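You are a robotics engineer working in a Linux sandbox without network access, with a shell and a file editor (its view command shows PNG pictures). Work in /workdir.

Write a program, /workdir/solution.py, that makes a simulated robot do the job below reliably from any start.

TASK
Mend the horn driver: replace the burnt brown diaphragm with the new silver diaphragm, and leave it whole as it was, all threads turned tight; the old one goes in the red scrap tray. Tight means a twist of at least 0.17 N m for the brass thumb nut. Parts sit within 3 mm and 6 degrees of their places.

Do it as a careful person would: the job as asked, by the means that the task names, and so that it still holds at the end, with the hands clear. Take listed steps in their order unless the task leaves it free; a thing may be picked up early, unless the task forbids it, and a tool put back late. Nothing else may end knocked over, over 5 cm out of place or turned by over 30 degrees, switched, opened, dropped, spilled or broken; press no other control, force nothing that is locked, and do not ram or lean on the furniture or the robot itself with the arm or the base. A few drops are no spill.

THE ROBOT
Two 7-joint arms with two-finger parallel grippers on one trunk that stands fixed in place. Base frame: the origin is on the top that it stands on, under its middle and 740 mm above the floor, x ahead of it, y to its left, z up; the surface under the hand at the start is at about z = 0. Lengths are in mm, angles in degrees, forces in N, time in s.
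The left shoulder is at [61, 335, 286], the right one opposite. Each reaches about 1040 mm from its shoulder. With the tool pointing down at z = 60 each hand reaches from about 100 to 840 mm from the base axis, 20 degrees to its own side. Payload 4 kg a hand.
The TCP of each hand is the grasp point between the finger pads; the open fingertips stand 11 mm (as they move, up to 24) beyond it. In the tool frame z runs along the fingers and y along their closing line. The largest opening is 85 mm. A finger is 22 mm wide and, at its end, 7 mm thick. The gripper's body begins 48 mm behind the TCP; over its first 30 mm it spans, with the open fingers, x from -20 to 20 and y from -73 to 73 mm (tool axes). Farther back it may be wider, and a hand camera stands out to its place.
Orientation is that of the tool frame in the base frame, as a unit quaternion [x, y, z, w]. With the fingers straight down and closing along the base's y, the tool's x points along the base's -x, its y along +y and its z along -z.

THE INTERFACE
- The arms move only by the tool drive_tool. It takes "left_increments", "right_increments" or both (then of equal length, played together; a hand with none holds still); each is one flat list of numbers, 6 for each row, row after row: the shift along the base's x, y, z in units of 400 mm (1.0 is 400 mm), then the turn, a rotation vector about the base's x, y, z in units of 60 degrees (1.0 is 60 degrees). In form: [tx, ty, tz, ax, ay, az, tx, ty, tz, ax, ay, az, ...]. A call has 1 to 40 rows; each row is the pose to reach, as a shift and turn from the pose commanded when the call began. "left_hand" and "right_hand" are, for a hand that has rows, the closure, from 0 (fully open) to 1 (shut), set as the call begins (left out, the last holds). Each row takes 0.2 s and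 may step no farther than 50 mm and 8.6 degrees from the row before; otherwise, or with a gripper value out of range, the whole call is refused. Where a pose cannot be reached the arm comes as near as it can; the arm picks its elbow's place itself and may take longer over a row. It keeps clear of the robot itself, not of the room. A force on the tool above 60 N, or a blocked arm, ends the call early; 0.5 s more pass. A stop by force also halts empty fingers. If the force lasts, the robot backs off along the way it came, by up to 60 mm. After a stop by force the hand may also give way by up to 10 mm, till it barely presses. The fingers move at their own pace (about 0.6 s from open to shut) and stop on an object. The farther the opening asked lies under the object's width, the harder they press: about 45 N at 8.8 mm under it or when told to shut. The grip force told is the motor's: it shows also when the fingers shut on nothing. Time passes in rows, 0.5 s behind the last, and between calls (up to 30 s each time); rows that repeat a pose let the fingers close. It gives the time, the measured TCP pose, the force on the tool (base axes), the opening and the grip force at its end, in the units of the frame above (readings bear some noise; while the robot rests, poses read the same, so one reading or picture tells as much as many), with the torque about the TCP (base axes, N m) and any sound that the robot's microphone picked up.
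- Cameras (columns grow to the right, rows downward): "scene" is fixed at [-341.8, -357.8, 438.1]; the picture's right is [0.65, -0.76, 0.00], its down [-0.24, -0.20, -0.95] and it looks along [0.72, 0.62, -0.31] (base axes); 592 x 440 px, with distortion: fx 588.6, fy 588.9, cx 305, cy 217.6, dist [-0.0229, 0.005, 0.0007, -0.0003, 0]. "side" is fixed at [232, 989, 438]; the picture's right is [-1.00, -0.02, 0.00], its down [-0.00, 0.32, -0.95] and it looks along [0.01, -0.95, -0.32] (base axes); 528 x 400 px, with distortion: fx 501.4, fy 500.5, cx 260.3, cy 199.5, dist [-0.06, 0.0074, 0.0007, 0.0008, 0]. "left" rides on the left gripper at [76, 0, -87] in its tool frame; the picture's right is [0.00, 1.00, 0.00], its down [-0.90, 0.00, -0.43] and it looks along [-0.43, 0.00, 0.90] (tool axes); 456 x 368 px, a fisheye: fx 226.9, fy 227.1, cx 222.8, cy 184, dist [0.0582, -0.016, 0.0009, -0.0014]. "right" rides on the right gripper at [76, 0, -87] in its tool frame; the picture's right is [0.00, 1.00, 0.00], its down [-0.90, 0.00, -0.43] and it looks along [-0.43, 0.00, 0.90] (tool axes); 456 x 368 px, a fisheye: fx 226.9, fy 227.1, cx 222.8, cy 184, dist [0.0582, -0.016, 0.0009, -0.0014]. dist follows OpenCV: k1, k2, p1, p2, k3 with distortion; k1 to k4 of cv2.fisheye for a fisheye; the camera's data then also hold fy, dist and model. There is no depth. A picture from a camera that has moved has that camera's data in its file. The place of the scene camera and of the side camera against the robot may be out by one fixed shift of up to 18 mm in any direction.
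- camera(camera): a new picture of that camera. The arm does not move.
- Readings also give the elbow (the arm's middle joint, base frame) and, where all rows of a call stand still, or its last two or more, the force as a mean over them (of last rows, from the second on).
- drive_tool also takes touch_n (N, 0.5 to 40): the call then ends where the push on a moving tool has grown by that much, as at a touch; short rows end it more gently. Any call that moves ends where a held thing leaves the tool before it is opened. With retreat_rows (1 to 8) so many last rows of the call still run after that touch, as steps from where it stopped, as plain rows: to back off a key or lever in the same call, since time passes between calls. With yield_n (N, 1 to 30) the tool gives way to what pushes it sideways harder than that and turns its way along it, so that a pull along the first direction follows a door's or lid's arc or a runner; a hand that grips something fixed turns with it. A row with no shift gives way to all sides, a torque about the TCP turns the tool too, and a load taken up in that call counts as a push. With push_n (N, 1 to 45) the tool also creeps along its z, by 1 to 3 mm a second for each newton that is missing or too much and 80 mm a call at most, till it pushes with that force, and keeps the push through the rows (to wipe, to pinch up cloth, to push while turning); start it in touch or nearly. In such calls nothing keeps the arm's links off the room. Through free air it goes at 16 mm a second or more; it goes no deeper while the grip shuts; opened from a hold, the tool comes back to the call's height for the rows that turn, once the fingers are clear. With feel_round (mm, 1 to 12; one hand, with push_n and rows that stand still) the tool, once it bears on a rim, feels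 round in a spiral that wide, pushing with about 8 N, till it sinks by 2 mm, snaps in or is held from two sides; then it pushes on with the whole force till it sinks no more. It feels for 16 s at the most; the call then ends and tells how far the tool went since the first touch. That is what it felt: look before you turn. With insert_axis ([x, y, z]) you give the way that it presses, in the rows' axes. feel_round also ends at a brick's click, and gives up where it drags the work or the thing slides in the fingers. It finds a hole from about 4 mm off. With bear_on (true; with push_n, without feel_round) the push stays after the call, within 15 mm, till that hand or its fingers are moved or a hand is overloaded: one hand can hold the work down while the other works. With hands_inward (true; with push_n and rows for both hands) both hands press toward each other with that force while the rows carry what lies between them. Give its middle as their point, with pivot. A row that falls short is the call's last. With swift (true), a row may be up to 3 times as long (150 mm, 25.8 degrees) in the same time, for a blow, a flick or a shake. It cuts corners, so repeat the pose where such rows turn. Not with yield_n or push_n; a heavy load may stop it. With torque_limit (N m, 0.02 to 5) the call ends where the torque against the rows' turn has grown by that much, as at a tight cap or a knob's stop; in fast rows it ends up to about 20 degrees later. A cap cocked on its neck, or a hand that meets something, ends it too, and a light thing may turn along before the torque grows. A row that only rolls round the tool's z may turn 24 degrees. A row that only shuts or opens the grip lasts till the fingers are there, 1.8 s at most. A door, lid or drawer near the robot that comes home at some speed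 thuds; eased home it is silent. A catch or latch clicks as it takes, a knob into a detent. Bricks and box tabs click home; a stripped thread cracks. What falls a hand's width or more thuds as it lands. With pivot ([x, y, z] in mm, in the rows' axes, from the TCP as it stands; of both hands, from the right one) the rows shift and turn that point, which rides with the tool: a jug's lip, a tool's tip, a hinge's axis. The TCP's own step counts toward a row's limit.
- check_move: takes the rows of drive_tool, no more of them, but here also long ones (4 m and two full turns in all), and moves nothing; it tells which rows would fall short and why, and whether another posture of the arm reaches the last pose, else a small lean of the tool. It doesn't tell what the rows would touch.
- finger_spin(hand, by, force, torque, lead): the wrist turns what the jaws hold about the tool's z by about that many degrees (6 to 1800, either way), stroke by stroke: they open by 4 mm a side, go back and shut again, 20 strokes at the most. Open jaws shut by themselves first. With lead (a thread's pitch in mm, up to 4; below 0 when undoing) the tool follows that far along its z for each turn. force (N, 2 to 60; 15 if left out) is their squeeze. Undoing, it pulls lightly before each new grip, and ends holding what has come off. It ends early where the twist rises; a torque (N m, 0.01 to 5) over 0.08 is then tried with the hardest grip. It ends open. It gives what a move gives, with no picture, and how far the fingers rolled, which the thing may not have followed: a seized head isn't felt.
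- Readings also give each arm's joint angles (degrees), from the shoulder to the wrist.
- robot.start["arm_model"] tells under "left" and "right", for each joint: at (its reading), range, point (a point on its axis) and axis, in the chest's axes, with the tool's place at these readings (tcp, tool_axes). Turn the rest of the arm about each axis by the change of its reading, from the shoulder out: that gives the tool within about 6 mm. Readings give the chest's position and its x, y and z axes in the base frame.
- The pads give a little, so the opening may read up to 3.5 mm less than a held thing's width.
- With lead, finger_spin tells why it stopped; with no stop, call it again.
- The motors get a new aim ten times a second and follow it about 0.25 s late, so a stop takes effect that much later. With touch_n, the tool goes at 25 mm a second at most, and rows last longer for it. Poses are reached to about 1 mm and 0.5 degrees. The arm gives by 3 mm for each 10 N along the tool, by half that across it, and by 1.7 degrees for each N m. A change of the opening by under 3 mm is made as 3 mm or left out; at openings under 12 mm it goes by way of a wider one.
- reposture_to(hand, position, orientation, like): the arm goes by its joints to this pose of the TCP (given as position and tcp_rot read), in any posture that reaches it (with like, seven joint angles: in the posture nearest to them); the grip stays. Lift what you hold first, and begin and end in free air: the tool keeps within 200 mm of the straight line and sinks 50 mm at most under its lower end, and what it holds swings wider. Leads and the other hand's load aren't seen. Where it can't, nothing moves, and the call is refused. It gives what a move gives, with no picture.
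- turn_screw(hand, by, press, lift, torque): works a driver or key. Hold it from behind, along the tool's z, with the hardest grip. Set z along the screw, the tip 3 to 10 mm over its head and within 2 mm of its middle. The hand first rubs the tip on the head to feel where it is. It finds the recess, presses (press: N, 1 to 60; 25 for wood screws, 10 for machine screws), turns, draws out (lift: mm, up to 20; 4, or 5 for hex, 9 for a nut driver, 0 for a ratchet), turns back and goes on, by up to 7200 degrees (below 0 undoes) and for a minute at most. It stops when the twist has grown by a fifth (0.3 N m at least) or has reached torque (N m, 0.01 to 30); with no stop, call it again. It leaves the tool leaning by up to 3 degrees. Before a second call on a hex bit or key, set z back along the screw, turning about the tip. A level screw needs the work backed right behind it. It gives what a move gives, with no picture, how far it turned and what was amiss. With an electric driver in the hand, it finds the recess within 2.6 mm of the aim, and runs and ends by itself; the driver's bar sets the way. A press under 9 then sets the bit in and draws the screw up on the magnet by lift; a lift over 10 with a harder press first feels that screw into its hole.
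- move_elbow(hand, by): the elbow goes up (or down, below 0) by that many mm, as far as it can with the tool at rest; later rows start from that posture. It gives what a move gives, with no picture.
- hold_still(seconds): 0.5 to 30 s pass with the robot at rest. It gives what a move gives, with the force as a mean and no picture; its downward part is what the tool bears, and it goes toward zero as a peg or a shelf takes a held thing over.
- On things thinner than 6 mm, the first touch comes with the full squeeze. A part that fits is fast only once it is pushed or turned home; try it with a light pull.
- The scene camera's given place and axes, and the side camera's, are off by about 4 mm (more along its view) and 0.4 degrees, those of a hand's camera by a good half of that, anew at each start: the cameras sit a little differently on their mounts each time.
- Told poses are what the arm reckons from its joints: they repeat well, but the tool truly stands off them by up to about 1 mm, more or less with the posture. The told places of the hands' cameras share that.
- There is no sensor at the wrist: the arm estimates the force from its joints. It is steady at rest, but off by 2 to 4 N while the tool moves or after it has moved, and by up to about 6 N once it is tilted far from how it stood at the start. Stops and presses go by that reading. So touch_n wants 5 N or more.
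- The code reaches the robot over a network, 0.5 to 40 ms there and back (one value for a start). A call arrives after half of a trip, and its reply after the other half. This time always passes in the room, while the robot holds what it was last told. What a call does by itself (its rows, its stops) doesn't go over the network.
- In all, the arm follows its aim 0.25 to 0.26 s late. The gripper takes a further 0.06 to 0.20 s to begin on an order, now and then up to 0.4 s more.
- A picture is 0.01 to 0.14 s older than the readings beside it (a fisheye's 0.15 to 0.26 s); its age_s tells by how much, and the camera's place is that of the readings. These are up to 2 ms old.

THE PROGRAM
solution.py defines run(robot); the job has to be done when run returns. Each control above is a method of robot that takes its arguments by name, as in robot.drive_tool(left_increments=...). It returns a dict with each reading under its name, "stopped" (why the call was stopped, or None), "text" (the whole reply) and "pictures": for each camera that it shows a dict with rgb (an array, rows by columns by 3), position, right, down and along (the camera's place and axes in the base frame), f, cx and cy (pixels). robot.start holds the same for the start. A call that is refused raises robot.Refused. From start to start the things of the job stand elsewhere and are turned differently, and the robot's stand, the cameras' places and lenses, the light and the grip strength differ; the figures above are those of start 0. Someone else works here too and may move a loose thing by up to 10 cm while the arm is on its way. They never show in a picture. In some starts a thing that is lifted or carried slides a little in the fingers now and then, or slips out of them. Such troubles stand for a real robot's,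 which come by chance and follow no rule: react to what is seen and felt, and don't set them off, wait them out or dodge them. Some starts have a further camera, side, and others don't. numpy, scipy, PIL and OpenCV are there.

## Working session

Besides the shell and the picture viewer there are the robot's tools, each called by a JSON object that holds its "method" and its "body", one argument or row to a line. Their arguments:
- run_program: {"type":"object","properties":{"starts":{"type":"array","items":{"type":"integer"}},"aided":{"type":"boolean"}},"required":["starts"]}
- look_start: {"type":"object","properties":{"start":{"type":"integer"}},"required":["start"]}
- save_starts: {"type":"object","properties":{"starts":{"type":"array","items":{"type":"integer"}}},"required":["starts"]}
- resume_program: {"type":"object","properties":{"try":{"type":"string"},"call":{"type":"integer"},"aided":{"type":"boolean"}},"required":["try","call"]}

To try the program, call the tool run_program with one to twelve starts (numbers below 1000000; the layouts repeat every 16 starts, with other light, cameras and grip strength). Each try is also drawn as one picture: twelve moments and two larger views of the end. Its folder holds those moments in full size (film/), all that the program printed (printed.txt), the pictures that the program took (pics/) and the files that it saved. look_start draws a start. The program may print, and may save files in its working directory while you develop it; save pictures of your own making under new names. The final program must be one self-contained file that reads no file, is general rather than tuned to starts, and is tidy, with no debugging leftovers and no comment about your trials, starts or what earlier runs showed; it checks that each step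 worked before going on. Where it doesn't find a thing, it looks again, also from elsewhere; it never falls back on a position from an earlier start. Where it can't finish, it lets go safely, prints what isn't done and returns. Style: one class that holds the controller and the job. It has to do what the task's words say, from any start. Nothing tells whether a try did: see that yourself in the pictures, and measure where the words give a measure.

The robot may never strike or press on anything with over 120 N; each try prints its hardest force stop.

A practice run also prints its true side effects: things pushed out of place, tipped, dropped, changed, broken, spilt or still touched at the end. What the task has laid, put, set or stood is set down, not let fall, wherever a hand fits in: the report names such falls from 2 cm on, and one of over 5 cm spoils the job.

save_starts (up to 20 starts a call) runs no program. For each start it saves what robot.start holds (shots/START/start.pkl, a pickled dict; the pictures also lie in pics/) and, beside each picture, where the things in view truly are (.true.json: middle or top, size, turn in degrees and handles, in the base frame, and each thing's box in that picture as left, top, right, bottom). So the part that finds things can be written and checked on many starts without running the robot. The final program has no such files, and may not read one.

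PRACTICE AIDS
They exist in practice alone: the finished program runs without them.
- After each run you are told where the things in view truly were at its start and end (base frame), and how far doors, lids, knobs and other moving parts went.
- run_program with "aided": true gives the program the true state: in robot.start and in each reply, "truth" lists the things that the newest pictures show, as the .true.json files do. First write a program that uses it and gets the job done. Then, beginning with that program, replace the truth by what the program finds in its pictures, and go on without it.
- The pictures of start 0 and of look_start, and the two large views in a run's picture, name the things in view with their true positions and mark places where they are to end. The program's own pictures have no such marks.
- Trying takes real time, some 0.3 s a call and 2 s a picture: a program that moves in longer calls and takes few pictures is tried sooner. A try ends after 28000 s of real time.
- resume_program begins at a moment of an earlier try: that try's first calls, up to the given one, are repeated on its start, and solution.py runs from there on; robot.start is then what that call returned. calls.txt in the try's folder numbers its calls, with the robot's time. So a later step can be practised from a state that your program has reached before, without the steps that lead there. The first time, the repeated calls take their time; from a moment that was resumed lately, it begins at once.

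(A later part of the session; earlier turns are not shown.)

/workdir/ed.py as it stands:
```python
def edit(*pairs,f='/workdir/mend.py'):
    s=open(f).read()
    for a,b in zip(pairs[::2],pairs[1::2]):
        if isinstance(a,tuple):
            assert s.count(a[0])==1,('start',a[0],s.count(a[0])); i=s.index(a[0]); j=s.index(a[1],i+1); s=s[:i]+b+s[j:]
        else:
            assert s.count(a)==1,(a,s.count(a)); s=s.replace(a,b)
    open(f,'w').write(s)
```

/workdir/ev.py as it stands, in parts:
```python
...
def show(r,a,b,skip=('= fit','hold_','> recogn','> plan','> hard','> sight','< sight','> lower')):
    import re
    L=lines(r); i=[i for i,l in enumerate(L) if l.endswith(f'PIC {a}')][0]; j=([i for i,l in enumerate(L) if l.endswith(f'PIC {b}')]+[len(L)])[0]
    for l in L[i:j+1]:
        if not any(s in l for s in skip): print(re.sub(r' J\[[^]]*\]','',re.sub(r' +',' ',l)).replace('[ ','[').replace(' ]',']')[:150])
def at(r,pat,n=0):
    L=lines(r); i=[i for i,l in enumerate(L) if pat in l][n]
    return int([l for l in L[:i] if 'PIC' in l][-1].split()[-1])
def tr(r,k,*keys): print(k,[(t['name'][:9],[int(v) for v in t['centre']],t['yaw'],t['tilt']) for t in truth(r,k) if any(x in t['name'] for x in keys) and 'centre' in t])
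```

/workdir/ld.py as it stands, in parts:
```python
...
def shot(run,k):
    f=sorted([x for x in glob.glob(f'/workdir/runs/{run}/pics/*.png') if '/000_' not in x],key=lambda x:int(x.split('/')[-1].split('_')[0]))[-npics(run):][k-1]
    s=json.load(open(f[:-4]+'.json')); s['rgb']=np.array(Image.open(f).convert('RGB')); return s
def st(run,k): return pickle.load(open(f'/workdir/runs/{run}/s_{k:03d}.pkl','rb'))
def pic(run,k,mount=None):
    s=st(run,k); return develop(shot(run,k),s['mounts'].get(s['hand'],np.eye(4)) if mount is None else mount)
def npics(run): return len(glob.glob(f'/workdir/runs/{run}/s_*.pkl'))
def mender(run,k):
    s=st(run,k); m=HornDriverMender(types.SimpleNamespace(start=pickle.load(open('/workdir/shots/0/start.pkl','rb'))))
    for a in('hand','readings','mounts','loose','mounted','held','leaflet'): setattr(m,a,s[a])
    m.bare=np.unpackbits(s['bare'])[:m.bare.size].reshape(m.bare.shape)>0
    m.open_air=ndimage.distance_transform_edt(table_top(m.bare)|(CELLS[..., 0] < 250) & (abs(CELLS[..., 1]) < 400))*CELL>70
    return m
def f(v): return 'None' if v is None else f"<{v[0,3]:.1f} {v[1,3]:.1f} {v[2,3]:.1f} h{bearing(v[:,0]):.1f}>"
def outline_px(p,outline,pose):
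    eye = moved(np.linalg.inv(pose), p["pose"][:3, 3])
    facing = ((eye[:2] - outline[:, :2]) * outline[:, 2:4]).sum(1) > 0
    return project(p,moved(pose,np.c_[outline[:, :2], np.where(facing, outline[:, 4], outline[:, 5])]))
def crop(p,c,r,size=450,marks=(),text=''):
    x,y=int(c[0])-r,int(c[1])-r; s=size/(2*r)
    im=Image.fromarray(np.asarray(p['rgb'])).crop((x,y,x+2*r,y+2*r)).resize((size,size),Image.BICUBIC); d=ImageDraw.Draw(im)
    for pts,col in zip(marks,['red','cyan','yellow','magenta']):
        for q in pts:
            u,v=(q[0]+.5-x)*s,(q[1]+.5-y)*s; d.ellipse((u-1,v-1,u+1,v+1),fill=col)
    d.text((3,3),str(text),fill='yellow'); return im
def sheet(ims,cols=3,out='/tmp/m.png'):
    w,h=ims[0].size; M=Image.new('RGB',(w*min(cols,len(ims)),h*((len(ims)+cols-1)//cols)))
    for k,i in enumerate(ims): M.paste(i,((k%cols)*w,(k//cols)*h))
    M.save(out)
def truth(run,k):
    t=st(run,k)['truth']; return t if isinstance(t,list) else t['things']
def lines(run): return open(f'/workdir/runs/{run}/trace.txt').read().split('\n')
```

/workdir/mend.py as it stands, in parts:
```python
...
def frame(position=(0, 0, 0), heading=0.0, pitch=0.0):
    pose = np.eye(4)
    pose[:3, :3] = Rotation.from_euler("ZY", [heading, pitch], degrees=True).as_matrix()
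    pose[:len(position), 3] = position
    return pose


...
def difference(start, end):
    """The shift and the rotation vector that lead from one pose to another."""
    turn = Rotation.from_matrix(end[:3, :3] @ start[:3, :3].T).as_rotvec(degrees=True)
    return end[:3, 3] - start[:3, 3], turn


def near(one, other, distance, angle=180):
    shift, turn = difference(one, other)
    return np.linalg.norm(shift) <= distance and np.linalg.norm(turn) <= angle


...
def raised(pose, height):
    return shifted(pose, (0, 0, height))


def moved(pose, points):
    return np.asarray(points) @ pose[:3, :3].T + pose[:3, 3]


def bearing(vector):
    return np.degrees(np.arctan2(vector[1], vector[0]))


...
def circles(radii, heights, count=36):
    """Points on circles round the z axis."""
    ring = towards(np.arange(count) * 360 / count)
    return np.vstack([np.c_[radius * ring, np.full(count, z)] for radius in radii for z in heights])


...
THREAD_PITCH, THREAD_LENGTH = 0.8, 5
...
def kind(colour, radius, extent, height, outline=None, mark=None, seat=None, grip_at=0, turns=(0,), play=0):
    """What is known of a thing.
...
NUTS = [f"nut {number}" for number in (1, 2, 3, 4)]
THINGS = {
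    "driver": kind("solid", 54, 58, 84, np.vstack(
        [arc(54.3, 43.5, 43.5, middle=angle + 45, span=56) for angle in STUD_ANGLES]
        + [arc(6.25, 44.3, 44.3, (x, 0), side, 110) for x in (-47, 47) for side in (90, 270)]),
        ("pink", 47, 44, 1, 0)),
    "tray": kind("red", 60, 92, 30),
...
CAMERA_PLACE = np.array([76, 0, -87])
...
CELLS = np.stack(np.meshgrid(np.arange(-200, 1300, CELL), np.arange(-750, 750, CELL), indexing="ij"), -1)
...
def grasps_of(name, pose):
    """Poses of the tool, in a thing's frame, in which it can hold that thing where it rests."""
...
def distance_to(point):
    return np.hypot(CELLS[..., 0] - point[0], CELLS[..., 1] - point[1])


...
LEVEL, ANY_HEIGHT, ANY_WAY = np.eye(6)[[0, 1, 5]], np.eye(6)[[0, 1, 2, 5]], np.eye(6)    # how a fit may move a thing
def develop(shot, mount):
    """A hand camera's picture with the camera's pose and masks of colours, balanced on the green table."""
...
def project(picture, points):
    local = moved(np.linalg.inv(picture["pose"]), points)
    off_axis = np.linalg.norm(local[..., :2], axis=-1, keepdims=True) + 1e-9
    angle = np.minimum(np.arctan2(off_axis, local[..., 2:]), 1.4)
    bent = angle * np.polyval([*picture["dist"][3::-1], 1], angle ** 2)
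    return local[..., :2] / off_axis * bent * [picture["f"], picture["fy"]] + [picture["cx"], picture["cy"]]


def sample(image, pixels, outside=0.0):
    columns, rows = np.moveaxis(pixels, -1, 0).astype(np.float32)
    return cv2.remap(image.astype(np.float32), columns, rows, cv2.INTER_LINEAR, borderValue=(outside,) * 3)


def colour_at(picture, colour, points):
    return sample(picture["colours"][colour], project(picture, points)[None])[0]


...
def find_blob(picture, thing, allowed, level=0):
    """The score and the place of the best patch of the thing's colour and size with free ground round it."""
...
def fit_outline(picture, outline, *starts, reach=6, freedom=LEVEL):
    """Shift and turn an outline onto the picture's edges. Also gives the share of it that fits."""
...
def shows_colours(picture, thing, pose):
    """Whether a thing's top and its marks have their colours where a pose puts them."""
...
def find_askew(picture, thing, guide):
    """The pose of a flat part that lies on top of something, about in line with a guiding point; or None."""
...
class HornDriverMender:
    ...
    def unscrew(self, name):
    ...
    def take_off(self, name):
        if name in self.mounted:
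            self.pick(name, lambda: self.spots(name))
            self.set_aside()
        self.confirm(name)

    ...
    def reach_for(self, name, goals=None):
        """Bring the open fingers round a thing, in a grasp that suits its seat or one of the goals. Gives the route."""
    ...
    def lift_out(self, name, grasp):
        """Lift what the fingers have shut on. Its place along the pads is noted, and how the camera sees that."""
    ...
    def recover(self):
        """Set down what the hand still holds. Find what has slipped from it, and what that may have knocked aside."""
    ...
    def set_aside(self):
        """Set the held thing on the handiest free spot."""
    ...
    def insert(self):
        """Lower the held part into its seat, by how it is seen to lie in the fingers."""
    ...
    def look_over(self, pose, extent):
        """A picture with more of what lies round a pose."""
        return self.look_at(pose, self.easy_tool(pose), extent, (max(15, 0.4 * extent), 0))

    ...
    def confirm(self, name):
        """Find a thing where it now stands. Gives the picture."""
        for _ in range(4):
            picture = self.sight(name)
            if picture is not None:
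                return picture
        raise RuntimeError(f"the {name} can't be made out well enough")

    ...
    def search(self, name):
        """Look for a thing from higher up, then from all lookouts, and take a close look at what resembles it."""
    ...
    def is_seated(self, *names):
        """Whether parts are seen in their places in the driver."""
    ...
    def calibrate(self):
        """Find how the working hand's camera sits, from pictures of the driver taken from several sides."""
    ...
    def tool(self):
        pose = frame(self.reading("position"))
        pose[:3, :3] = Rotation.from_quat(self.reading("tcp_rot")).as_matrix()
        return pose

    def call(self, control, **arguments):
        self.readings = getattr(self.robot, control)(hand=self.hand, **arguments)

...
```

```bash
cd /workdir && cat > t37.py <<'E'
from ev import *
import glob,os,sys
for r in sorted(os.path.basename(x) for x in glob.glob('runs/021_start*')+glob.glob('runs/016_start*') if os.path.isdir(x)):
    P=[]
    for k in range(20,npics(r)+1):
        s=st(r,k)
        if 'driver' not in s['loose'] or s['hand'] not in s['mounts'] or s['held'] is not None or not {'cover',*NUTS}<=s['mounted']: continue
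        h=s['hand']; pos=np.array(s['readings'][h+'_position'])
        T=frame(pos); T[:3,:3]=Rotation.from_quat(s['readings'][h+'_tcp_rot']).as_matrix()
        cam=moved(T,CAMERA_PLACE); D=s['loose']['driver']
        d=np.linalg.norm(cam[:2]-D[:2,3])
        if not(225<cam[2]<260 and d<10): continue
        p=pic(r,k); D,_=fit_outline(p,THINGS['driver'].outline,D); n='cover'
        seat=D@frame(THINGS[n].seat)
        pose,share=fit_outline(p,THINGS[n].outline,seat,reach=3); c=shows_colours(p,THINGS[n],pose); sh,tu=difference(pose,seat)
        P.append((share,c,np.linalg.norm(sh),np.linalg.norm(tu)))
        if len(P)>9: break
    P=np.array(P)
    if len(P): print(r,len(P),P.min(0)[:2],P.max(0)[2:])
E
timeout 550 python t37.py; for s in 81 88 89 93; do awk '/> unscrew/{if(n)printf n" "; n=0} /finge.*-900/{n++} END{print n}' runs/021_start$s/trace.txt; done
```

```text
016_start48 3 [0.52 0.  ] [0.37 0.24]
016_start49 10 [0.52 1.  ] [0.59 0.4 ]
016_start51 10 [0.54 1.  ] [0.79 0.2 ]
016_start52 10 [0.52 1.  ] [0.42 0.88]
016_start53 10 [0.51 1.  ] [1.24 0.3 ]
016_start54 10 [0.49 1.  ] [0.57 0.28]
016_start55 10 [0.51 1.  ] [0.51 0.29]
016_start56 10 [0.5 1. ] [0.89 0.17]
016_start57 10 [0.56 1.  ] [0.67 0.25]
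016_start59 10 [0.42 1.  ] [0.73 0.43]
016_start61 10 [0.52 1.  ] [1.03 0.18]
016_start62 10 [0.49 1.  ] [1.23 0.21]
021_start80 10 [0.56 1.  ] [1.22 0.16]
021_start81 10 [0.56 1.  ] [0.61 0.18]
021_start82 3 [0.46 1.  ] [0.27 0.1 ]
021_start83 3 [0.53 1.  ] [0.24 0.19]
021_start86 3 [0.53 1.  ] [0.44 0.12]
021_start87 10 [0.5 1. ] [0.8  0.25]
021_start88 10 [0.47 1.  ] [0.62 0.41]
021_start89 10 [0.52 1.  ] [0.91 0.1 ]
021_start91 10 [0.5 1. ] [0.83 0.21]
021_start92 10 [0.52 1.  ] [0.54 0.46]
021_start93 10 [0.53 1.  ] [0.8  0.16]
021_start94 10 [0.49 1.  ] [0.86 0.13]
3 3 3 3
3 3 3 3
3 3 3 3
3 3 3 3
```

```bash
cd /workdir && cat > t38.py <<'E'
from ev import *
import glob,os,sys,re
def cols(picture, thing, pose):
    patches = [(thing.colour, moved(pose, circles([0.4 * thing.radius, 0.85 * thing.radius], [thing.outline[0, 5]])))]
    if thing.mark:
        colour, radius, height, count, first = thing.mark
        patches.append((colour, moved(pose @ frame(heading=first), circles(radius + np.arange(-2, 3), [height], count))))
    return [round(float(colour_at(picture, colour, points).mean()),2) for colour, points in patches]
for r in sorted(os.path.basename(x) for b in ('016','019','021') for x in glob.glob(f'runs/{b}_start*') if os.path.isdir(x)):
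    L=lines(r); o=[]; seen=set()
    for i in [i for i,l in enumerate(L) if '> is_seated' in l and 'nut' not in l]:
        n=re.search(r'\((.*)\)',L[i]).group(1)
        j=[j for j in range(i,min(i+400,len(L))) if '< is_seated' in L[j]]
        if not j or 'True' not in L[j[0]] or n in seen: continue
        seen.add(n)
        k=int([x for x in L[i:j[0]] if 'PIC' in x][-1].split()[-1]); s=st(r,k); p=pic(r,k); D,_=fit_outline(p,THINGS['driver'].outline,s['loose']['driver'])
        T=THINGS[n]; pose,share=fit_outline(p,T.outline,D@frame(T.seat),reach=3)
        o.append(f"{n[:5]} {share:.2f} {cols(p,T,pose)}")
    print(r,*o)
r='016_start48'; ims=[]
for k in range(20,40):
    s=st(r,k)
    if 'driver' not in s['loose'] or s['hand'] not in s['mounts']: continue
    p=pic(r,k); D,_=fit_outline(p,THINGS['driver'].outline,s['loose']['driver']); T=THINGS['cover']; pose=D@frame(T.seat)
    if np.linalg.norm(p['pose'][:2,3]-D[:2,3])<10 and len(ims)<3: ims.append(crop(p,project(p,pose[:3,3]),100,450,[],f"{k} {cols(p,T,pose)}"))
sheet(ims)
E
timeout 550 python t38.py
```

```text
016_start48 new d 0.57 [0.98, 1.0] ring 0.86 [1.0, 1.0] pad 1.00 [1.0]
016_start49 new d 0.89 [1.0, 1.0] ring 0.86 [1.0, 1.0] pad 0.96 [1.0] cover 0.96 [1.0, 1.0]
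016_start51 new d 0.57 [1.0, 0.99] ring 0.76 [1.0, 1.0] pad 1.00 [1.0] cover 0.96 [1.0, 1.0]
016_start52 new d 0.93 [1.0, 1.0] ring 0.79 [1.0, 1.0] pad 0.98 [1.0] cover 0.93 [1.0, 1.0]
016_start53 new d 0.80 [1.0, 1.0] ring 0.84 [1.0, 1.0] pad 1.00 [1.0] cover 0.86 [1.0, 1.0]
016_start54 new d 0.70 [1.0, 1.0] ring 0.89 [1.0, 1.0] pad 1.00 [1.0] cover 0.91 [1.0, 1.0]
016_start55 new d 0.81 [1.0, 0.88] ring 0.80 [1.0, 1.0] pad 1.00 [1.0] cover 0.85 [1.0, 1.0]
016_start56 new d 0.73 [1.0, 1.0] ring 0.86 [1.0, 1.0] pad 1.00 [1.0] cover 0.95 [1.0, 1.0]
016_start57 new d 0.77 [1.0, 1.0] ring 0.79 [1.0, 1.0] pad 0.93 [1.0] cover 0.97 [1.0, 1.0]
016_start59 new d 0.88 [1.0, 1.0] ring 0.81 [1.0, 1.0] pad 0.98 [1.0] cover 0.86 [1.0, 1.0]
016_start61 new d 0.78 [1.0, 1.0] ring 0.88 [1.0, 1.0] pad 1.00 [1.0] cover 0.91 [1.0, 1.0]
016_start62 new d 0.82 [1.0, 1.0] ring 0.85 [1.0, 1.0] pad 1.00 [1.0] cover 0.97 [1.0, 1.0]
019_start64
019_start65 new d 0.82 [1.0, 1.0] ring 0.82 [1.0, 1.0] pad 1.00 [1.0] cover 0.68 [1.0, 1.0]
019_start66
019_start67 new d 0.58 [1.0, 1.0]
019_start68 new d 0.84 [0.99, 1.0] ring 0.83 [1.0, 1.0] pad 0.98 [1.0]
019_start69 new d 0.88 [1.0, 1.0] ring 0.84 [1.0, 1.0] pad 1.00 [1.0] cover 0.93 [1.0, 1.0]
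019_start73
019_start74 new d 0.80 [1.0, 1.0] ring 0.88 [0.5, 1.0] pad 0.81 [1.0] cover 0.94 [1.0, 1.0]
019_start76 new d 0.64 [1.0, 1.0] ring 0.87 [0.95, 0.96] pad 1.00 [1.0] cover 0.89 [1.0, 1.0]
019_start77
019_start78 new d 0.74 [1.0, 1.0] ring 0.84 [1.0, 1.0] pad 1.00 [1.0] cover 0.94 [1.0, 1.0]
019_start79 new d 0.73 [1.0, 1.0] ring 0.86 [1.0, 1.0] pad 0.98 [1.0] cover 0.96 [1.0, 1.0]
021_start80 new d 0.81 [0.98, 1.0] ring 0.79 [1.0, 1.0] pad 1.00 [1.0] cover 0.96 [1.0, 1.0]
021_start81 new d 0.77 [1.0, 1.0] ring 0.82 [1.0, 1.0] pad 1.00 [1.0] cover 0.97 [1.0, 1.0]
021_start82 new d 0.82 [1.0, 0.96]
021_start83 new d 0.77 [1.0, 0.89] ring 0.80 [0.6, 1.0] pad 0.54 [1.0] cover 0.49 [1.0, 1.0]
021_start86 new d 0.80 [1.0, 0.91]
021_start87 new d 0.74 [1.0, 1.0] ring 0.79 [1.0, 1.0] pad 0.98 [1.0] cover 0.95 [1.0, 1.0]
021_start88 new d 0.84 [1.0, 0.95] ring 0.80 [1.0, 1.0] pad 0.95 [1.0] cover 0.71 [1.0, 1.0]
021_start89 new d 0.66 [1.0, 1.0] ring 0.86 [1.0, 0.9] pad 1.00 [1.0] cover 0.94 [1.0, 1.0]
021_start91 new d 0.85 [1.0, 0.97] ring 0.85 [1.0, 1.0] pad 0.82 [1.0] cover 0.93 [1.0, 1.0]
021_start92 new d 0.69 [1.0, 1.0] ring 0.80 [1.0, 1.0] pad 1.00 [1.0] cover 0.89 [1.0, 1.0]
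021_start93 new d 0.70 [0.99, 1.0] ring 0.83 [1.0, 1.0] pad 0.98 [1.0] cover 0.96 [1.0, 1.0]
021_start94 new d 0.82 [1.0, 1.0] ring 0.83 [1.0, 1.0] pad 1.00 [1.0] cover 0.95 [1.0, 1.0]
```

View /tmp/m.png

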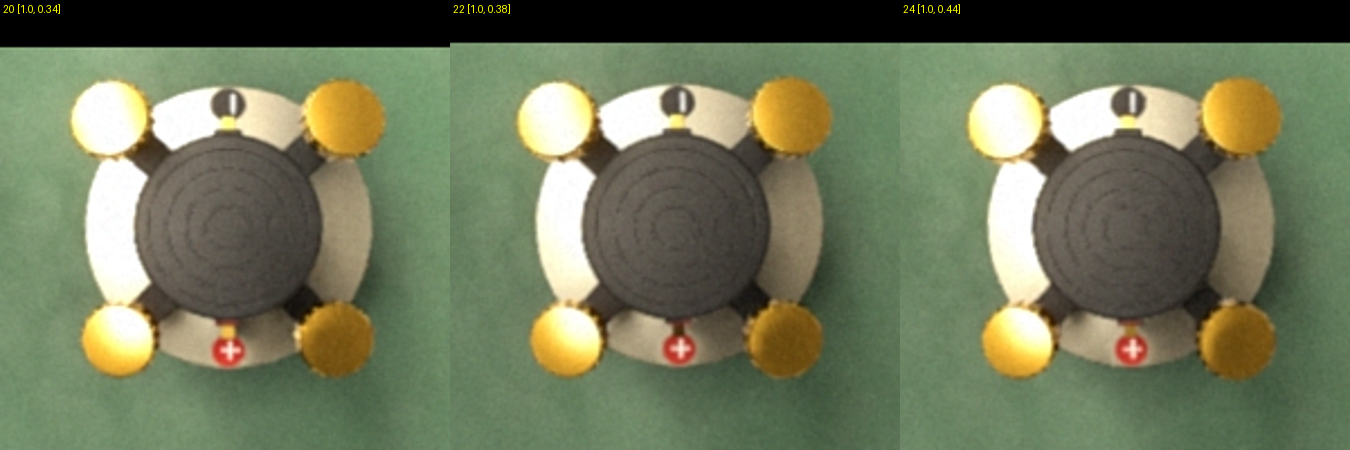

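```bash
cd /workdir && cat > e.py <<'E'
from ed import edit
edit(('    def is_seated(self, *names):','    def calibrate(self):'),'''    def is_seated(self, name):
        """Whether a part is seen in its place in the driver, or a nut anywhere on its thread."""
        thing, picture = THINGS[name], self.confirm("driver")
        seat = self.seat(name)
        if name in NUTS:
            picture = self.look_over(self.loose["driver"], 75)
            return fit_outline(picture, thing.outline, seat, raised(seat, THREAD_LENGTH), reach=3)[1] > 0.3
        pose, share = fit_outline(picture, thing.outline, seat, reach=3)
        in_place = share > 0.3 and near(pose, seat, 2.5, 4 if thing.mark else 180)
        under_nuts = not self.mounted.isdisjoint(NUTS)
        return in_place and (under_nuts or shows_colours(picture, thing, pose))

''',
'''        if not self.is_seated("cover", *NUTS):
''','''        if not self.is_seated("cover"):
''',
('    def unscrew(self, name):','    def take_off('),'''    def unscrew(self, name):
        for _ in range(4):
            if name in self.mounted:
                self.reach_for(name)
                self.call("finger_spin", by=-900, lead=-THREAD_PITCH, force=45)
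                if "come off" in self.readings["text"]:
                    self.lift_out(name, grasps_of(name, self.seat(name))[0])
                    self.set_aside()
        if name in self.mounted and not self.is_seated(name):
            self.miss(name, self.seat(name))
        if name in self.mounted:
            raise RuntimeError(f"{name} doesn't come off")
        self.confirm(name)

''',
('''            last = self.tool() @ np.linalg.inv(self.held.grasp)
''','    def recover(self):'),'''            self.miss(name, self.tool() @ np.linalg.inv(self.held.grasp))

    def miss(self, name, last):
        """Note that a thing is gone from where it last was, so that it is sought before the work goes on."""
        self.mounted.discard(name)
        self.loose[name] = frame(last[:2, 3], bearing(last[:, 0]))
        self.held, self.lost = None, name
        raise RuntimeError(f"the {name} has slipped away")

''')
E
python e.py && python -c "import mend" && cat > t39.py <<'E'
from ev import *
r='021_start83'
k=at(r,"! install the pad"); print(k)
show(r,k-3,k+8,skip=('= fit','hold_','> recogn','> plan','> hard','> sight','< sight','> lower','move_','< recogn'))
for j in (k-3,k,k+1,k+2,k+6,k+9): tr(r,j,'pad','ring','new d','cover')
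ims=[]
for j in (k-2,k,k+1):
    p=pic(r,j); ims.append(crop(p,project(p,st(r,j)['loose']['driver'][:3,3]+[0,0,60]),90,450,[],j))
sheet(ims)
E
timeout 100 python t39.py
```

```text
164
 #924 PIC 161
 #925 2325s drive <242.6 170.4 39.6 h120.3 t0.4> F[-1.3 4.1 -1.5] Tz-0.05 w38.4 g2.3 
 > insert ()
 #926 2328s drive <240.2 156.7 125.7 h80.6 t0.4> F[-0.9 1.1 0.] Tz0.14 w38.4 g2.7 
 #927 2331s drive <240.8 141.4 125.9 h35.3 t0.0> F[-0.4 1.5 -2.4] Tz-0.07 w38.4 g2.8 
 #928 2333s drive <240.7 128.0 146.1 h-4.7 t0.3> F[-3.5 1.8 -0.2] Tz0.0 w38.4 g2.7 
 #931 PIC 162
 #933 PIC 163
 #935 2340s drive <317.5 123.7 125.5 h13.6 t0.4> F[-1.5 1. -0.6] Tz-0.02 w38.4 g2.5 
 > home_in (<317.3 121.4 99.9 h14.2 t0.4>)
 #936 2342s drive <313.4 123.5 109.5 h14.5 t0.5> F[0.2 0.2 0.3] Tz0.03 w38.4 g2.9 {'touch_n': 15}
 #937 2343s drive <316.2 121.9 105.1 h14.5 t0.5> F[0.3 -0.4 0.3] Tz0.05 w38.4 g3.4 
 #938 2344s drive <317.1 122.2 100.0 h14.5 t0.5> F[0.4 -1.9 -0.7] Tz0.06 w38.4 g2.8 
 #939 2346s drive <316.7 122.1 88.7 h14.5 t0.5> F[-1.9 -0.3 2.8] Tz0.16 w38.4 g2.6 {'touch_n': 7} STOP stopped in row 8 (right hand): the held thing l
 < lower 0.80
 > release ()
 #940 2347s drive <316.7 122.1 88.6 h14.5 t0.5> F[-1.8 -0.4 -0.1] Tz0.13 w52.0 g0.1 {'right_hand': 0.388235294117647}
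 #941 2349s drive <316.5 121.9 102.6 h14.5 t0.5> F[-1.8 -1. 0.6] Tz-0.04 w52.0 g0.2 
 > is_seated (pad)
 #942 2352s drive <282.4 62.8 142.1 h55.7 t0.2> F[-0.1 -0.7 -0.6] Tz0.08 w52.0 g0.2 
 #943 2353s drive <279.7 56.4 146.0 h60.7 t0.3> F[0.9 1.6 -1.1] Tz0.01 w52.0 g0.1 
 #945 PIC 164
 < is_seated False
! install the pad doesn't sit in its place
> install (pad)
 > is_seated (pad)
 #946 2355s drive <278.7 55.3 146.8 h60.3 t0.4> F[0.4 0.7 -0.9] Tz0.06 w52.0 g0.0 
 #948 PIC 165
 < is_seated False
 > bring_to_seat (pad)
 > reach_for (pad, None)
 < plan {hand=right grasp=<-0.0 0.0 29.5 h180.0 t0.0> goal=<316.4 121.7 60.0 h-125.0 t0.0> direct=True}
 #949 2359s drive <272.6 59.8 146.7 h55.3 t0.2> F[-0.3 -1.1 -1.1] Tz0.02 w52.0 g0.1 
 #951 PIC 166
 #952 2362s drive <316.8 121.3 115.9 h55.3 t0.1> F[-1. 0.2 -0.2] Tz-0.01 w52.0 g0.0 
 #953 2364s drive <316.8 121.3 115.8 h54.8 t0.1> F[-1. -0.1 -0.2] Tz0.02 w54.7 g0.0 {'right_hand': 0.3647058823529412}
 #955 PIC 167
 > home_in (<316.4 121.5 102.0 h55.1 t0.0>)
 #956 2366s drive <312.7 123.2 112.1 h55.3 t0.1> F[-0.1 0.8 1.1] Tz-0.07 w54.7 g0.0 {'touch_n': 15}
 #957 2367s drive <314.3 122.9 106.7 h55.3 t0.1> F[-1.5 0. 0.5] Tz-0.04 w54.7 g0.1 
 #958 2368s drive <316.0 121.2 102.3 h55.3 t0.1> F[-1. 0.7 -1.3] Tz0.0 w54.7 g0.1 
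 #959 2370s drive <316.2 121.4 89.3 h55.3 t0.1> F[-1.4 2.5 1.3] Tz0.15 w54.7 g0.1 {'touch_n': 7}
 < lower -0.19
 < reach_for {hand=right grasp=<-0.0 0.0 29.5 h180.0 t0.0> goal=<316.4 121.7 60.0 h-125.0 t0.0> direct=True}
 #960 2372s drive <316.2 121.6 89.8 h55.3 t0.1> F[-1.3 2.5 2.6] Tz0.16 w38.4 g3.2 {'right_hand': 0.5647058823529412}
 > lift_out (pad, <-0.0 0.0 29.5 h180.0 t0.0>)
 #962 PIC 168
 #963 2375s drive <316.9 122.0 113.9 h55.3 t0.1> F[-3. 1. 0.4] Tz-0.13 w38.1 g2.9 
 > insert ()
 #964 2377s drive <272.4 58.5 146.1 h55.3 t0.4> F[-1.5 2.4 -0.3] Tz0.05 w38.1 g3.2 
 #966 PIC 169
 #968 PIC 170
 #969 2382s drive <315.5 121.8 125.7 h60.5 t0.1> F[-1.4 0.2 -1.7] Tz-0.17 w38.1 g3.1 
 > home_in (<316.2 120.9 99.7 h60.4 t0.3>)
 #970 2384s drive <312.7 122.7 109.4 h60.4 t0.6> F[-1.6 1.5 -0.4] Tz0.02 w38.1 g2.8 {'touch_n': 15}
 #971 2385s drive <313.7 121.3 104.8 h60.4 t0.6> F[-3. 1.4 -0.6] Tz0.07 w38.1 g2.9 
 #972 2386s drive <316.0 121.3 99.7 h60.4 t0.6> F[-3.2 1.2 -1.3] Tz0.05 w38.1 g2.7 
 #973 2388s drive <316.2 120.9 89.2 h60.5 t0.6> F[-1.4 -1.3 3.] Tz0.2 w38.4 g2.9 {'touch_n': 7}
 < lower 1.50
 > release ()
 #974 2389s drive <316.2 120.8 88.0 h60.5 t0.7> F[-0.7 -1.1 0.2] Tz0.2 w52.9 g0.0 {'right_hand': 0.388235294117647}
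 #975 2391s drive <316.6 121.3 101.5 h60.5 t0.7> F[-1. 0. -2.1] Tz-0.07 w52.9 g0.0 
 > is_seated (pad)
 #976 2393s drive <278.5 55.1 146.7 h60.4 t0.2> F[-0.3 0.2 -0.2] Tz-0.09 w52.9 g0.0 
 #978 PIC 171
 < is_seated True
> install (cover)
 > bring_to_seat (cover)
 > reach_for (cover, None)
 < plan {hand=right grasp=<0.0 0.0 23.0 h90.0 t0.0> goal=<316.4 121.7 66.0 h-124.9 t0.0> direct=True}
 #979 2397s drive <281.3 110.1 129.8 h102.6 t0.2> F[-0.5 1.6 1.6] Tz0.08 w52.4 g0.0 
 #980 2400s drive <277.6 175.1 116.2 h150.5 t0.2> F[1.2 1.5 -1.4] Tz-0.05 w52.4 g0.0 
 #982 2403s drive <270.8 217.4 116.5 h-177.6 t0.4> F[-0.4 1.5 -0.5] Tz0.01 w52.4 g0.0 
 #985 PIC 172
161 [('blue clam', [317, 123, 61], 145.0, 180), ('yellow da', [242, 171, 10], -55.0, 170), ('black bac', [195, 215, 8], -88.0, 0)]
164 [('blue clam', [316, 122, 61], 145.0, 180), ('yellow da', [326, 120, 73], -162.0, 180), ('black bac', [195, 215, 8], -88.0, 0)]
165 [('blue clam', [316, 122, 61], 145.0, 180), ('yellow da', [326, 120, 73], -162.0, 180), ('black bac', [195, 215, 8], -88.0, 0)]
166 [('blue clam', [316, 122, 61], 145.0, 180), ('yellow da', [326, 120, 73], -162.0, 180), ('black bac', [195, 215, 8], -88.0, 0)]
170 [('blue clam', [316, 122, 61], 145.0, 180), ('yellow da', [275, 62, 129], -162.0, 180), ('black bac', [195, 215, 8], -88.0, 0)]
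173 [('blue clam', [316, 122, 61], 145.0, 180), ('yellow da', [317, 124, 74], -154.0, 163), ('black bac', [195, 215, 8], -88.0, 0)]
```

View /tmp/m.png

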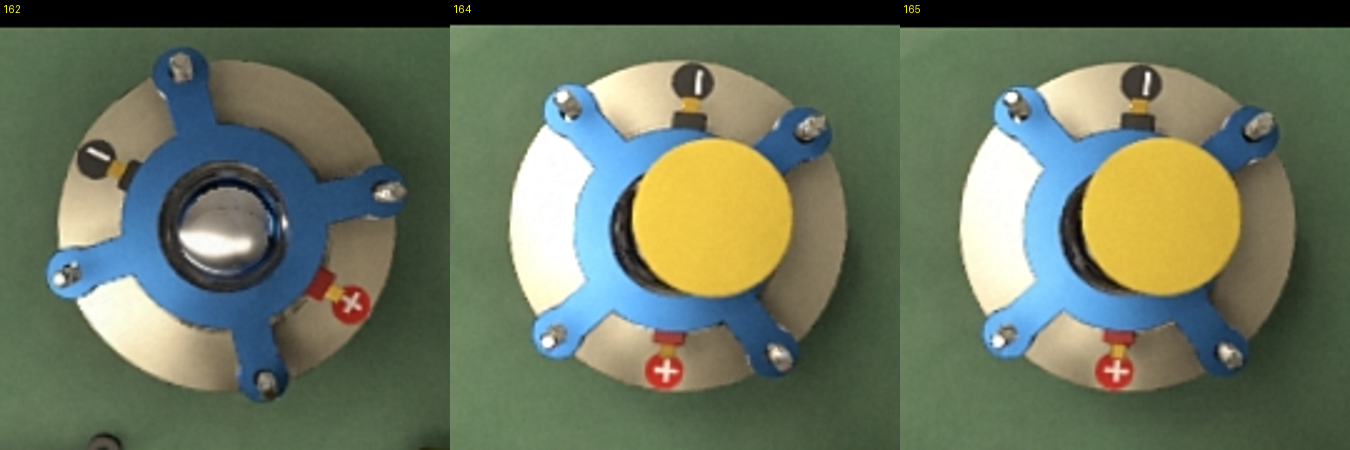

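```bash
cd /workdir && cat > t39.py <<'E'
from ev import *
r='021_start82'
k=at(r,"! install the ring"); k2=at(r,"! search the old"); k0=at(r,"> install (ring"); k3=at(r,"> search (old");print(k0,k,k3,k2)
show(r,k0,k0+7,skip=('hold_','> recogn','> plan','> hard','> sight','< sight','> lower','move_','drive'))
for j in (k0+1,k3,k3+2): tr(r,j,'pad','ring','burnt','old','cover','nut','magnet')
ims=[]
for j,key in ((k0+1,'ring'),(k0+2,'ring'),(k0+4,'ring'),(k3,'burnt'),(k3+2,'burnt'),(k3+3,'burnt')):
    p=pic(r,j); c=[t['centre'] for t in truth(r,j) if key in t['name'] and 'centre' in t]
    ims.append(crop(p,project(p,np.array(c[0],float)) if c else (228,120),100,400,[],j))
sheet(ims)
E
timeout 100 python t39.py
```

```text
164 290 88 114
 #878 PIC 164
 = fit <489.9 -57.0 0.0 h0.0 t0.0> -> (<494.6 -57.8 0.0 h0.2 t0.0>, 0.85)
 = fit <494.6 -57.8 0.0 h-13.8 t0.0> -> (<494.5 -57.8 0.0 h-13.1 t0.0>, 1.00)
 < recognise <494.5 -57.8 0.0 h-13.1 t0.0>
 = fit <494.5 -57.8 44.0 h-13.1 t0.0> -> (<495.6 -58.0 44.0 h-12.7 t0.0>, 0.80)
 < is_seated True
> install (ring)
 > bring_to_seat (ring)
 > reach_for (ring, None)
 < plan {hand=left grasp=<-0.0 -0.0 21.7 h-90.0 t0.0> goal=<494.5 -57.8 56.0 h-13.1 t0.0> direct=True}
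 > rest ()
 #880 2359s repos <377.7 -273.6 632.2 h10.1 t30.1> F[3.6 -1.4 -0.9] Tz0.05 w66.7 g0.0 {'like': [10, -10, 0, 60, 0, 100, 0]}
 #884 PIC 165
 = fit <476.7 95.9 0.0 h0.0 t0.0> -> (<469.8 95.8 0.0 h0.1 t0.0>, 0.19)
 > search (ring)
 #886 PIC 166
 #889 PIC 167
 = fit <476.7 96.7 0.0 h0.0 t0.0> -> (<473.7 104.1 0.0 h-0.0 t0.0>, 0.16)
 #893 PIC 168
 #898 PIC 169
 = fit <476.4 95.2 0.0 h0.0 t0.0> -> (<480.5 97.2 0.0 h-39.2 t0.0>, 0.21)
 #901 PIC 170
 #904 PIC 171
165 [('horn driv', [495, -58, 41], -13.0, 0), ('blue clam', [403, -34, 5], -19.0, 0), ('yellow da', [478, 96, 7], -34.0, 0), ('black bac', [663, -195, 8], -90.0, 0), ('brass thu', [596, 105, 13], -170.0, 0), ('brass thu', [346, -33, 13], 168.0, 0), ('brass thu', [423, -188, 13], 159.0, 0), ('brass thu', [508, -200, 13], -31.0, 0), ('burnt bro', [728, -13, 12], 30.0, 0)]
88 [('horn driv', [495, -58, 41], -13.0, 0), ('blue clam', [403, -34, 5], -19.0, 0), ('black bac', [663, -195, 8], -90.0, 0), ('brass thu', [596, 105, 13], -170.0, 0), ('brass thu', [346, -33, 13], 168.0, 0), ('brass thu', [423, -188, 13], 159.0, 0), ('brass thu', [508, -200, 13], -31.0, 0), ('burnt bro', [492, -73, 55], 0.0, 0)]
90 [('horn driv', [495, -58, 41], -13.0, 0), ('blue clam', [403, -34, 5], -19.0, 0), ('yellow da', [478, 96, 7], -34.0, 0), ('black bac', [663, -195, 8], -90.0, 0), ('brass thu', [596, 105, 13], -170.0, 0), ('brass thu', [346, -33, 13], 168.0, 0), ('brass thu', [423, -188, 13], 159.0, 0), ('brass thu', [508, -200, 13], -31.0, 0), ('burnt bro', [492, -73, 55], 0.0, 0)]
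```

View /tmp/m.png

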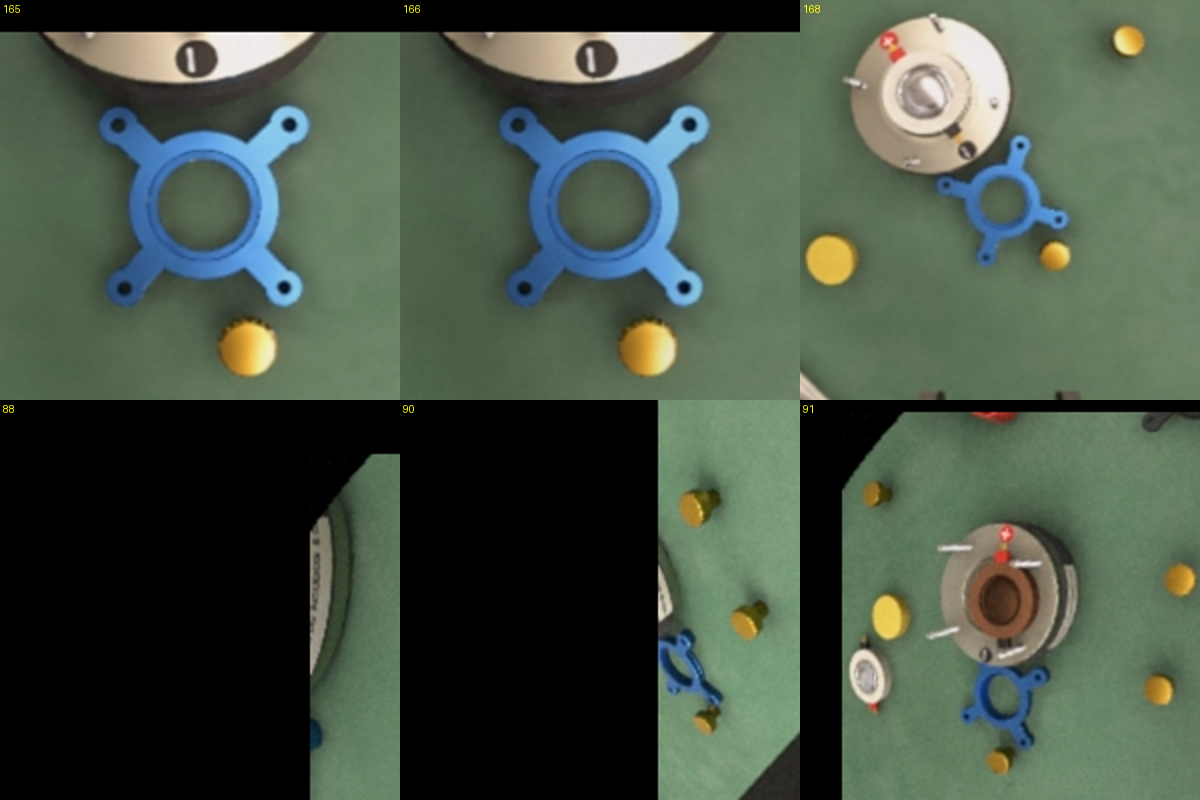

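```bash
cd /workdir && cp mend.py /tmp/mend_before.py && cat > e.py <<'E'
from ed import edit
edit('''    solid = ~table & (red < 0.55)
''','''    bluish = blue - red > 0.3
    by_blue = ndimage.binary_propagation(yellow & ndimage.binary_dilation(ndimage.binary_opening(bluish), iterations=3), mask=yellow)
    solid = ~table & (red < 0.55)
''',
'''        "blue": blue - red > 0.3,
        "gaudy": yellow | (blue - red > 0.3),
''','''        "blue": bluish,
        "blue-rimmed": ndimage.binary_fill_holes(bluish | by_blue),
''','kind("gaudy"','kind("blue-rimmed"')
E
python e.py && cat > t40.py <<'E'
from ev import *
import glob,os,sys
sys.path.insert(0,'/tmp'); import mend_before as B
worse=0;n=0;S=[]
for r in ['021_start82','021_start86','021_start91','021_start89','019_start74','016_start48','016_start59','016_start53']:
    c=0
    for k in range(60,min(npics(r),200),3):
        s=st(r,k); T=[t for t in truth(r,k) if 'clamp' in t['name'] and 'centre' in t and t['centre'][2]<7]
        if not T: continue
        p=pic(r,k); c0=np.array(T[0]['centre'],float)
        if sample(p['colours']['seen'],project(p,c0+circles([60],[0]))[None]).min()<1: continue
        q=B.develop(shot(r,k),s['mounts'].get(s['hand'],np.eye(4)))
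        a=np.ones(CELLS.shape[:2],bool)
        s1,p1=find_blob(p,THINGS['ring'],a); s0,p0=B.find_blob(q,B.THINGS['ring'],a)
        e1,e0=np.linalg.norm(p1-c0[:2]),np.linalg.norm(p0-c0[:2]); c+=1
        print(r[-2:],k,f"z{p['pose'][2,3]:.0f} old {s0:.2f} {e0:.0f} new {s1:.2f} {e1:.0f}",end=' | ')
        if c>7: break
    print()
r='021_start82'
for i,l in enumerate(lines(r)):
    if '> recognise (pic, old diaphragm)' in l and 80<at(r,'> search (old') : pass
show(r,85,89,skip=('hold_','> plan','> hard','> lower','move_','drive'))
E
timeout 500 python t40.py
```

```text
82 81 z160 old 0.46 4 new 0.77 0 | 82 87 z245 old 0.69 151 new 0.67 2 | 82 93 z360 old 0.70 151 new 0.72 1 | 82 99 z584 old 0.72 152 new 0.79 5 | 82 111 z590 old 0.68 150 new 0.75 0 | 82 129 z591 old 0.68 150 new 0.75 1 | 82 135 z647 old 0.71 153 new 0.76 4 | 82 141 z741 old 0.76 153 new 0.76 2 | 
86 108 z242 old 0.67 5 new 0.67 5 | 86 111 z197 old 0.72 1 new 0.77 1 | 
91 81 z233 old 0.93 2 new 1.00 3 | 91 93 z175 old 0.94 3 new 1.00 3 | 91 123 z232 old 0.94 3 new 1.00 3 | 
89 102 z192 old 0.94 1 new 1.00 1 | 
74 81 z239 old 0.46 3 new 0.73 2 | 74 87 z186 old 0.51 1 new 0.85 1 | 74 105 z236 old 0.70 114 new 0.76 1 | 74 108 z210 old 0.47 1 new 0.79 1 | 74 120 z213 old 0.58 0 new 1.00 1 | 
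48 69 z190 old 0.96 1 new 1.00 1 | 48 96 z190 old 0.95 1 new 1.00 1 | 
59 69 z214 old 0.94 1 new 1.00 1 | 59 78 z244 old 0.93 2 new 1.00 2 | 59 81 z243 old 0.92 1 new 0.92 1 | 59 87 z316 old 0.91 2 new 1.00 2 | 
53 81 z313 old 0.92 3 new 1.00 3 | 
 #506 PIC 85
 = fit <494.5 -57.9 44.0 h-13.1 t0.0> -> (<496.2 -57.6 44.0 h-12.8 t0.0>, 0.58)
 DROP old diaphragm <494.9 -59.1 119.5 h-13.6 t0.2>
! scrap the old diaphragm is not in the fingers
> is_seated (old diaphragm)
 #515 PIC 86
 = fit <489.6 -56.7 0.0 h0.0 t0.0> -> (<494.3 -57.7 0.0 h5.6 t0.0>, 0.91)
 = fit <494.3 -57.7 0.0 h-13.4 t0.0> -> (<494.3 -57.7 0.0 h-13.1 t0.0>, 0.99)
 < recognise <494.3 -57.7 0.0 h-13.1 t0.0>
 < sight pic
 = fit <494.3 -57.7 44.0 h-13.1 t0.0> -> (<494.1 -57.6 44.0 h-8.6 t0.0>, 0.58)
< is_seated False
#518 PIC 87
> recognise (pic, old diaphragm)
> sight (old diaphragm)
 #521 PIC 88
 > recognise (pic, old diaphragm, None)
 = fit <477.1 -465.4 0.0 h0.0 t0.0> -> (<472.8 -467.0 0.0 h-0.8 t0.0>, 0.18)
 > search (old diaphragm)
 #523 PIC 89
```

```bash
cd /workdir && cat > t41.py <<'E'
from ev import *
import mend
r='021_start82'; ims=[]
L=lines(r)
K=[int([x for x in L[:i] if 'PIC' in x][-1].split()[-1]) for i,l in enumerate(L) if l.startswith('> recognise (pic, old diaphragm)')]
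for k in K:
    m=mender(r,k); p=pic(r,k); T=THINGS['old diaphragm']; tr(r,k,'burnt')
    sc,pl=find_blob(p,T,distance_to(m.loose['driver'][:,3])<100,30); print(sc,pl)
    g=np.r_[pl,37.5]; F=[]; fo=mend.fit_outline
    def spy(*a,**k_):
        x=fo(*a,**k_); F.append(x); return x
    mend.fit_outline=spy; a=find_askew(p,T,g); mend.fit_outline=fo
    F.sort(key=lambda x:-x[1]); print(f(a),[(f(x[0]),round(float(x[1]),2),shows_colours(p,T,x[0])) for x in F[:5]])
    tp=frame((492,-73,47.5),0); x=fit_outline(p,T.outline,tp,reach=3,freedom=ANY_WAY); print('true',f(x[0]),x[1],shows_colours(p,T,x[0]))
    ims.append(crop(p,project(p,g),60,450,[outline_px(p,T.outline,F[0][0]),outline_px(p,T.outline,x[0])],k))
sheet(ims)
E
timeout 500 python t41.py
```

```text
87 [('burnt bro', [492, -73, 55], 0.0, 0)]
1.0 [489.97 -74.89]
None [('<490.1 -85.7 17.4 h20.5>', 0.57, False), ('<490.1 -85.7 17.4 h-159.5>', 0.57, False), ('<491.5 -84.6 9.3 h25.6>', 0.55, False), ('<491.5 -84.6 9.3 h-154.4>', 0.55, False), ('<490.8 -85.4 15.8 h21.3>', 0.54, False)]
true <491.8 -72.9 44.2 h-0.1> 0.8648648648648649 True
116 [('burnt bro', [492, -73, 55], 0.0, 0)]
1.0 [489.07 -70.65]
<488.2 -62.2 2.0 h-17.9> [('<480.7 -75.0 9.4 h-25.4>', 0.61, False), ('<480.7 -75.0 9.4 h154.6>', 0.61, False), ('<485.6 -63.0 18.0 h-15.5>', 0.58, False), ('<485.6 -63.0 18.0 h164.5>', 0.58, False), ('<480.2 -74.1 8.9 h142.0>', 0.57, False)]
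true <491.0 -72.2 44.3 h-0.3> 0.9324324324324325 True
144 [('burnt bro', [492, -73, 55], 0.0, 0)]
1.0 [490.05 -74.63]
<491.9 -72.9 43.6 h0.0> [('<491.9 -72.9 43.8 h180.0>', 0.86, False), ('<491.9 -72.9 43.6 h0.0>', 0.85, True), ('<486.0 -86.5 5.2 h-71.2>', 0.57, False), ('<493.6 -79.0 9.6 h15.1>', 0.57, False), ('<493.6 -79.0 9.6 h-164.9>', 0.57, False)]
true <492.1 -73.0 43.7 h-0.1> 0.8918918918918919 True
```

View /tmp/m.png

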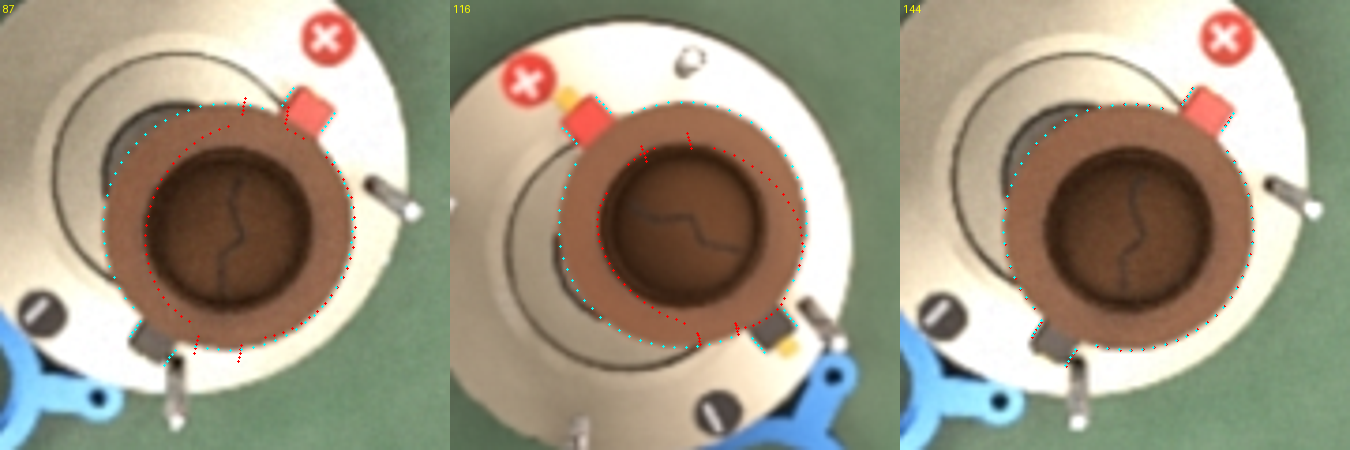

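```bash
cd /workdir && cat t22.py; cat t30.py
```

```text
from ev import *
import time,re,mend
for s in sys.argv[1:]:
    r=f'016_start{s}'; L=lines(r); o=[]; done=set()
    for i,l in enumerate(L):
        q=re.search(r'> is_seated \((new diaphragm|ring|cover)\)',l) or re.search(r'> insert',l)
        if not q: continue
        P=[x for x in L[i:i+30] if 'PIC' in x]
        if not P: continue
        k=int(P[0].split()[-1]); m=mender(r,k); name=q[1] if 'seated' in l else (m.held.name if m.held else 'nut')
        if 'nut' in name or (name,'seated' in l) in done: continue
        done.add((name,'seated' in l)); t=time.time(); p=pic(r,k)
        for n in [name]+(['old diaphragm'] if name[0]=='n' and 'insert' in l else []):
            A=m.recognise(p,n,m.loose['driver'])
            o.append(f"{n[:3]}{'+' if 'seated' in l else '-'}:"+('None' if A is None else f"{(np.linalg.inv(m.seat(n))@A)[:3,3].round().astype(int)} {fit_outline(p,THINGS[n].outline,A,reach=3)[1]:.2f}"))
    print(s,round(time.time()-t,1),' '.join(o),flush=True)
from ev import *
import time
for r,ks,name,key in(('019_start67',(109,110,112),'ring','ring'),('016_start54',(65,67,113),'cover','cover'),('016_start48',(113,114),'cover','cover'),('019_start68',(108,),'cover','cover'),('019_start77',(80,),'old diaphragm','burnt')):
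  for k in ks:
    m=mender(r,k); p=pic(r,k); m.blank_leaflet(p); T=THINGS[name]; t=time.time(); true=[x for x in truth(r,k) if key in x['name']][0]
    A=m.recognise(p,name,m.loose['driver'] if r[:3]=='019' else frame(true['centre']))
    print(r,k,f(A),A is not None and (middle(name,A),float(np.degrees(np.arccos(A[2,2])).round()),float(fit_outline(p,T.outline,A,reach=3,freedom=ANY_WAY)[1])),round(time.time()-t,1),true['centre'],true['yaw'],true['tilt'],flush=True)
```

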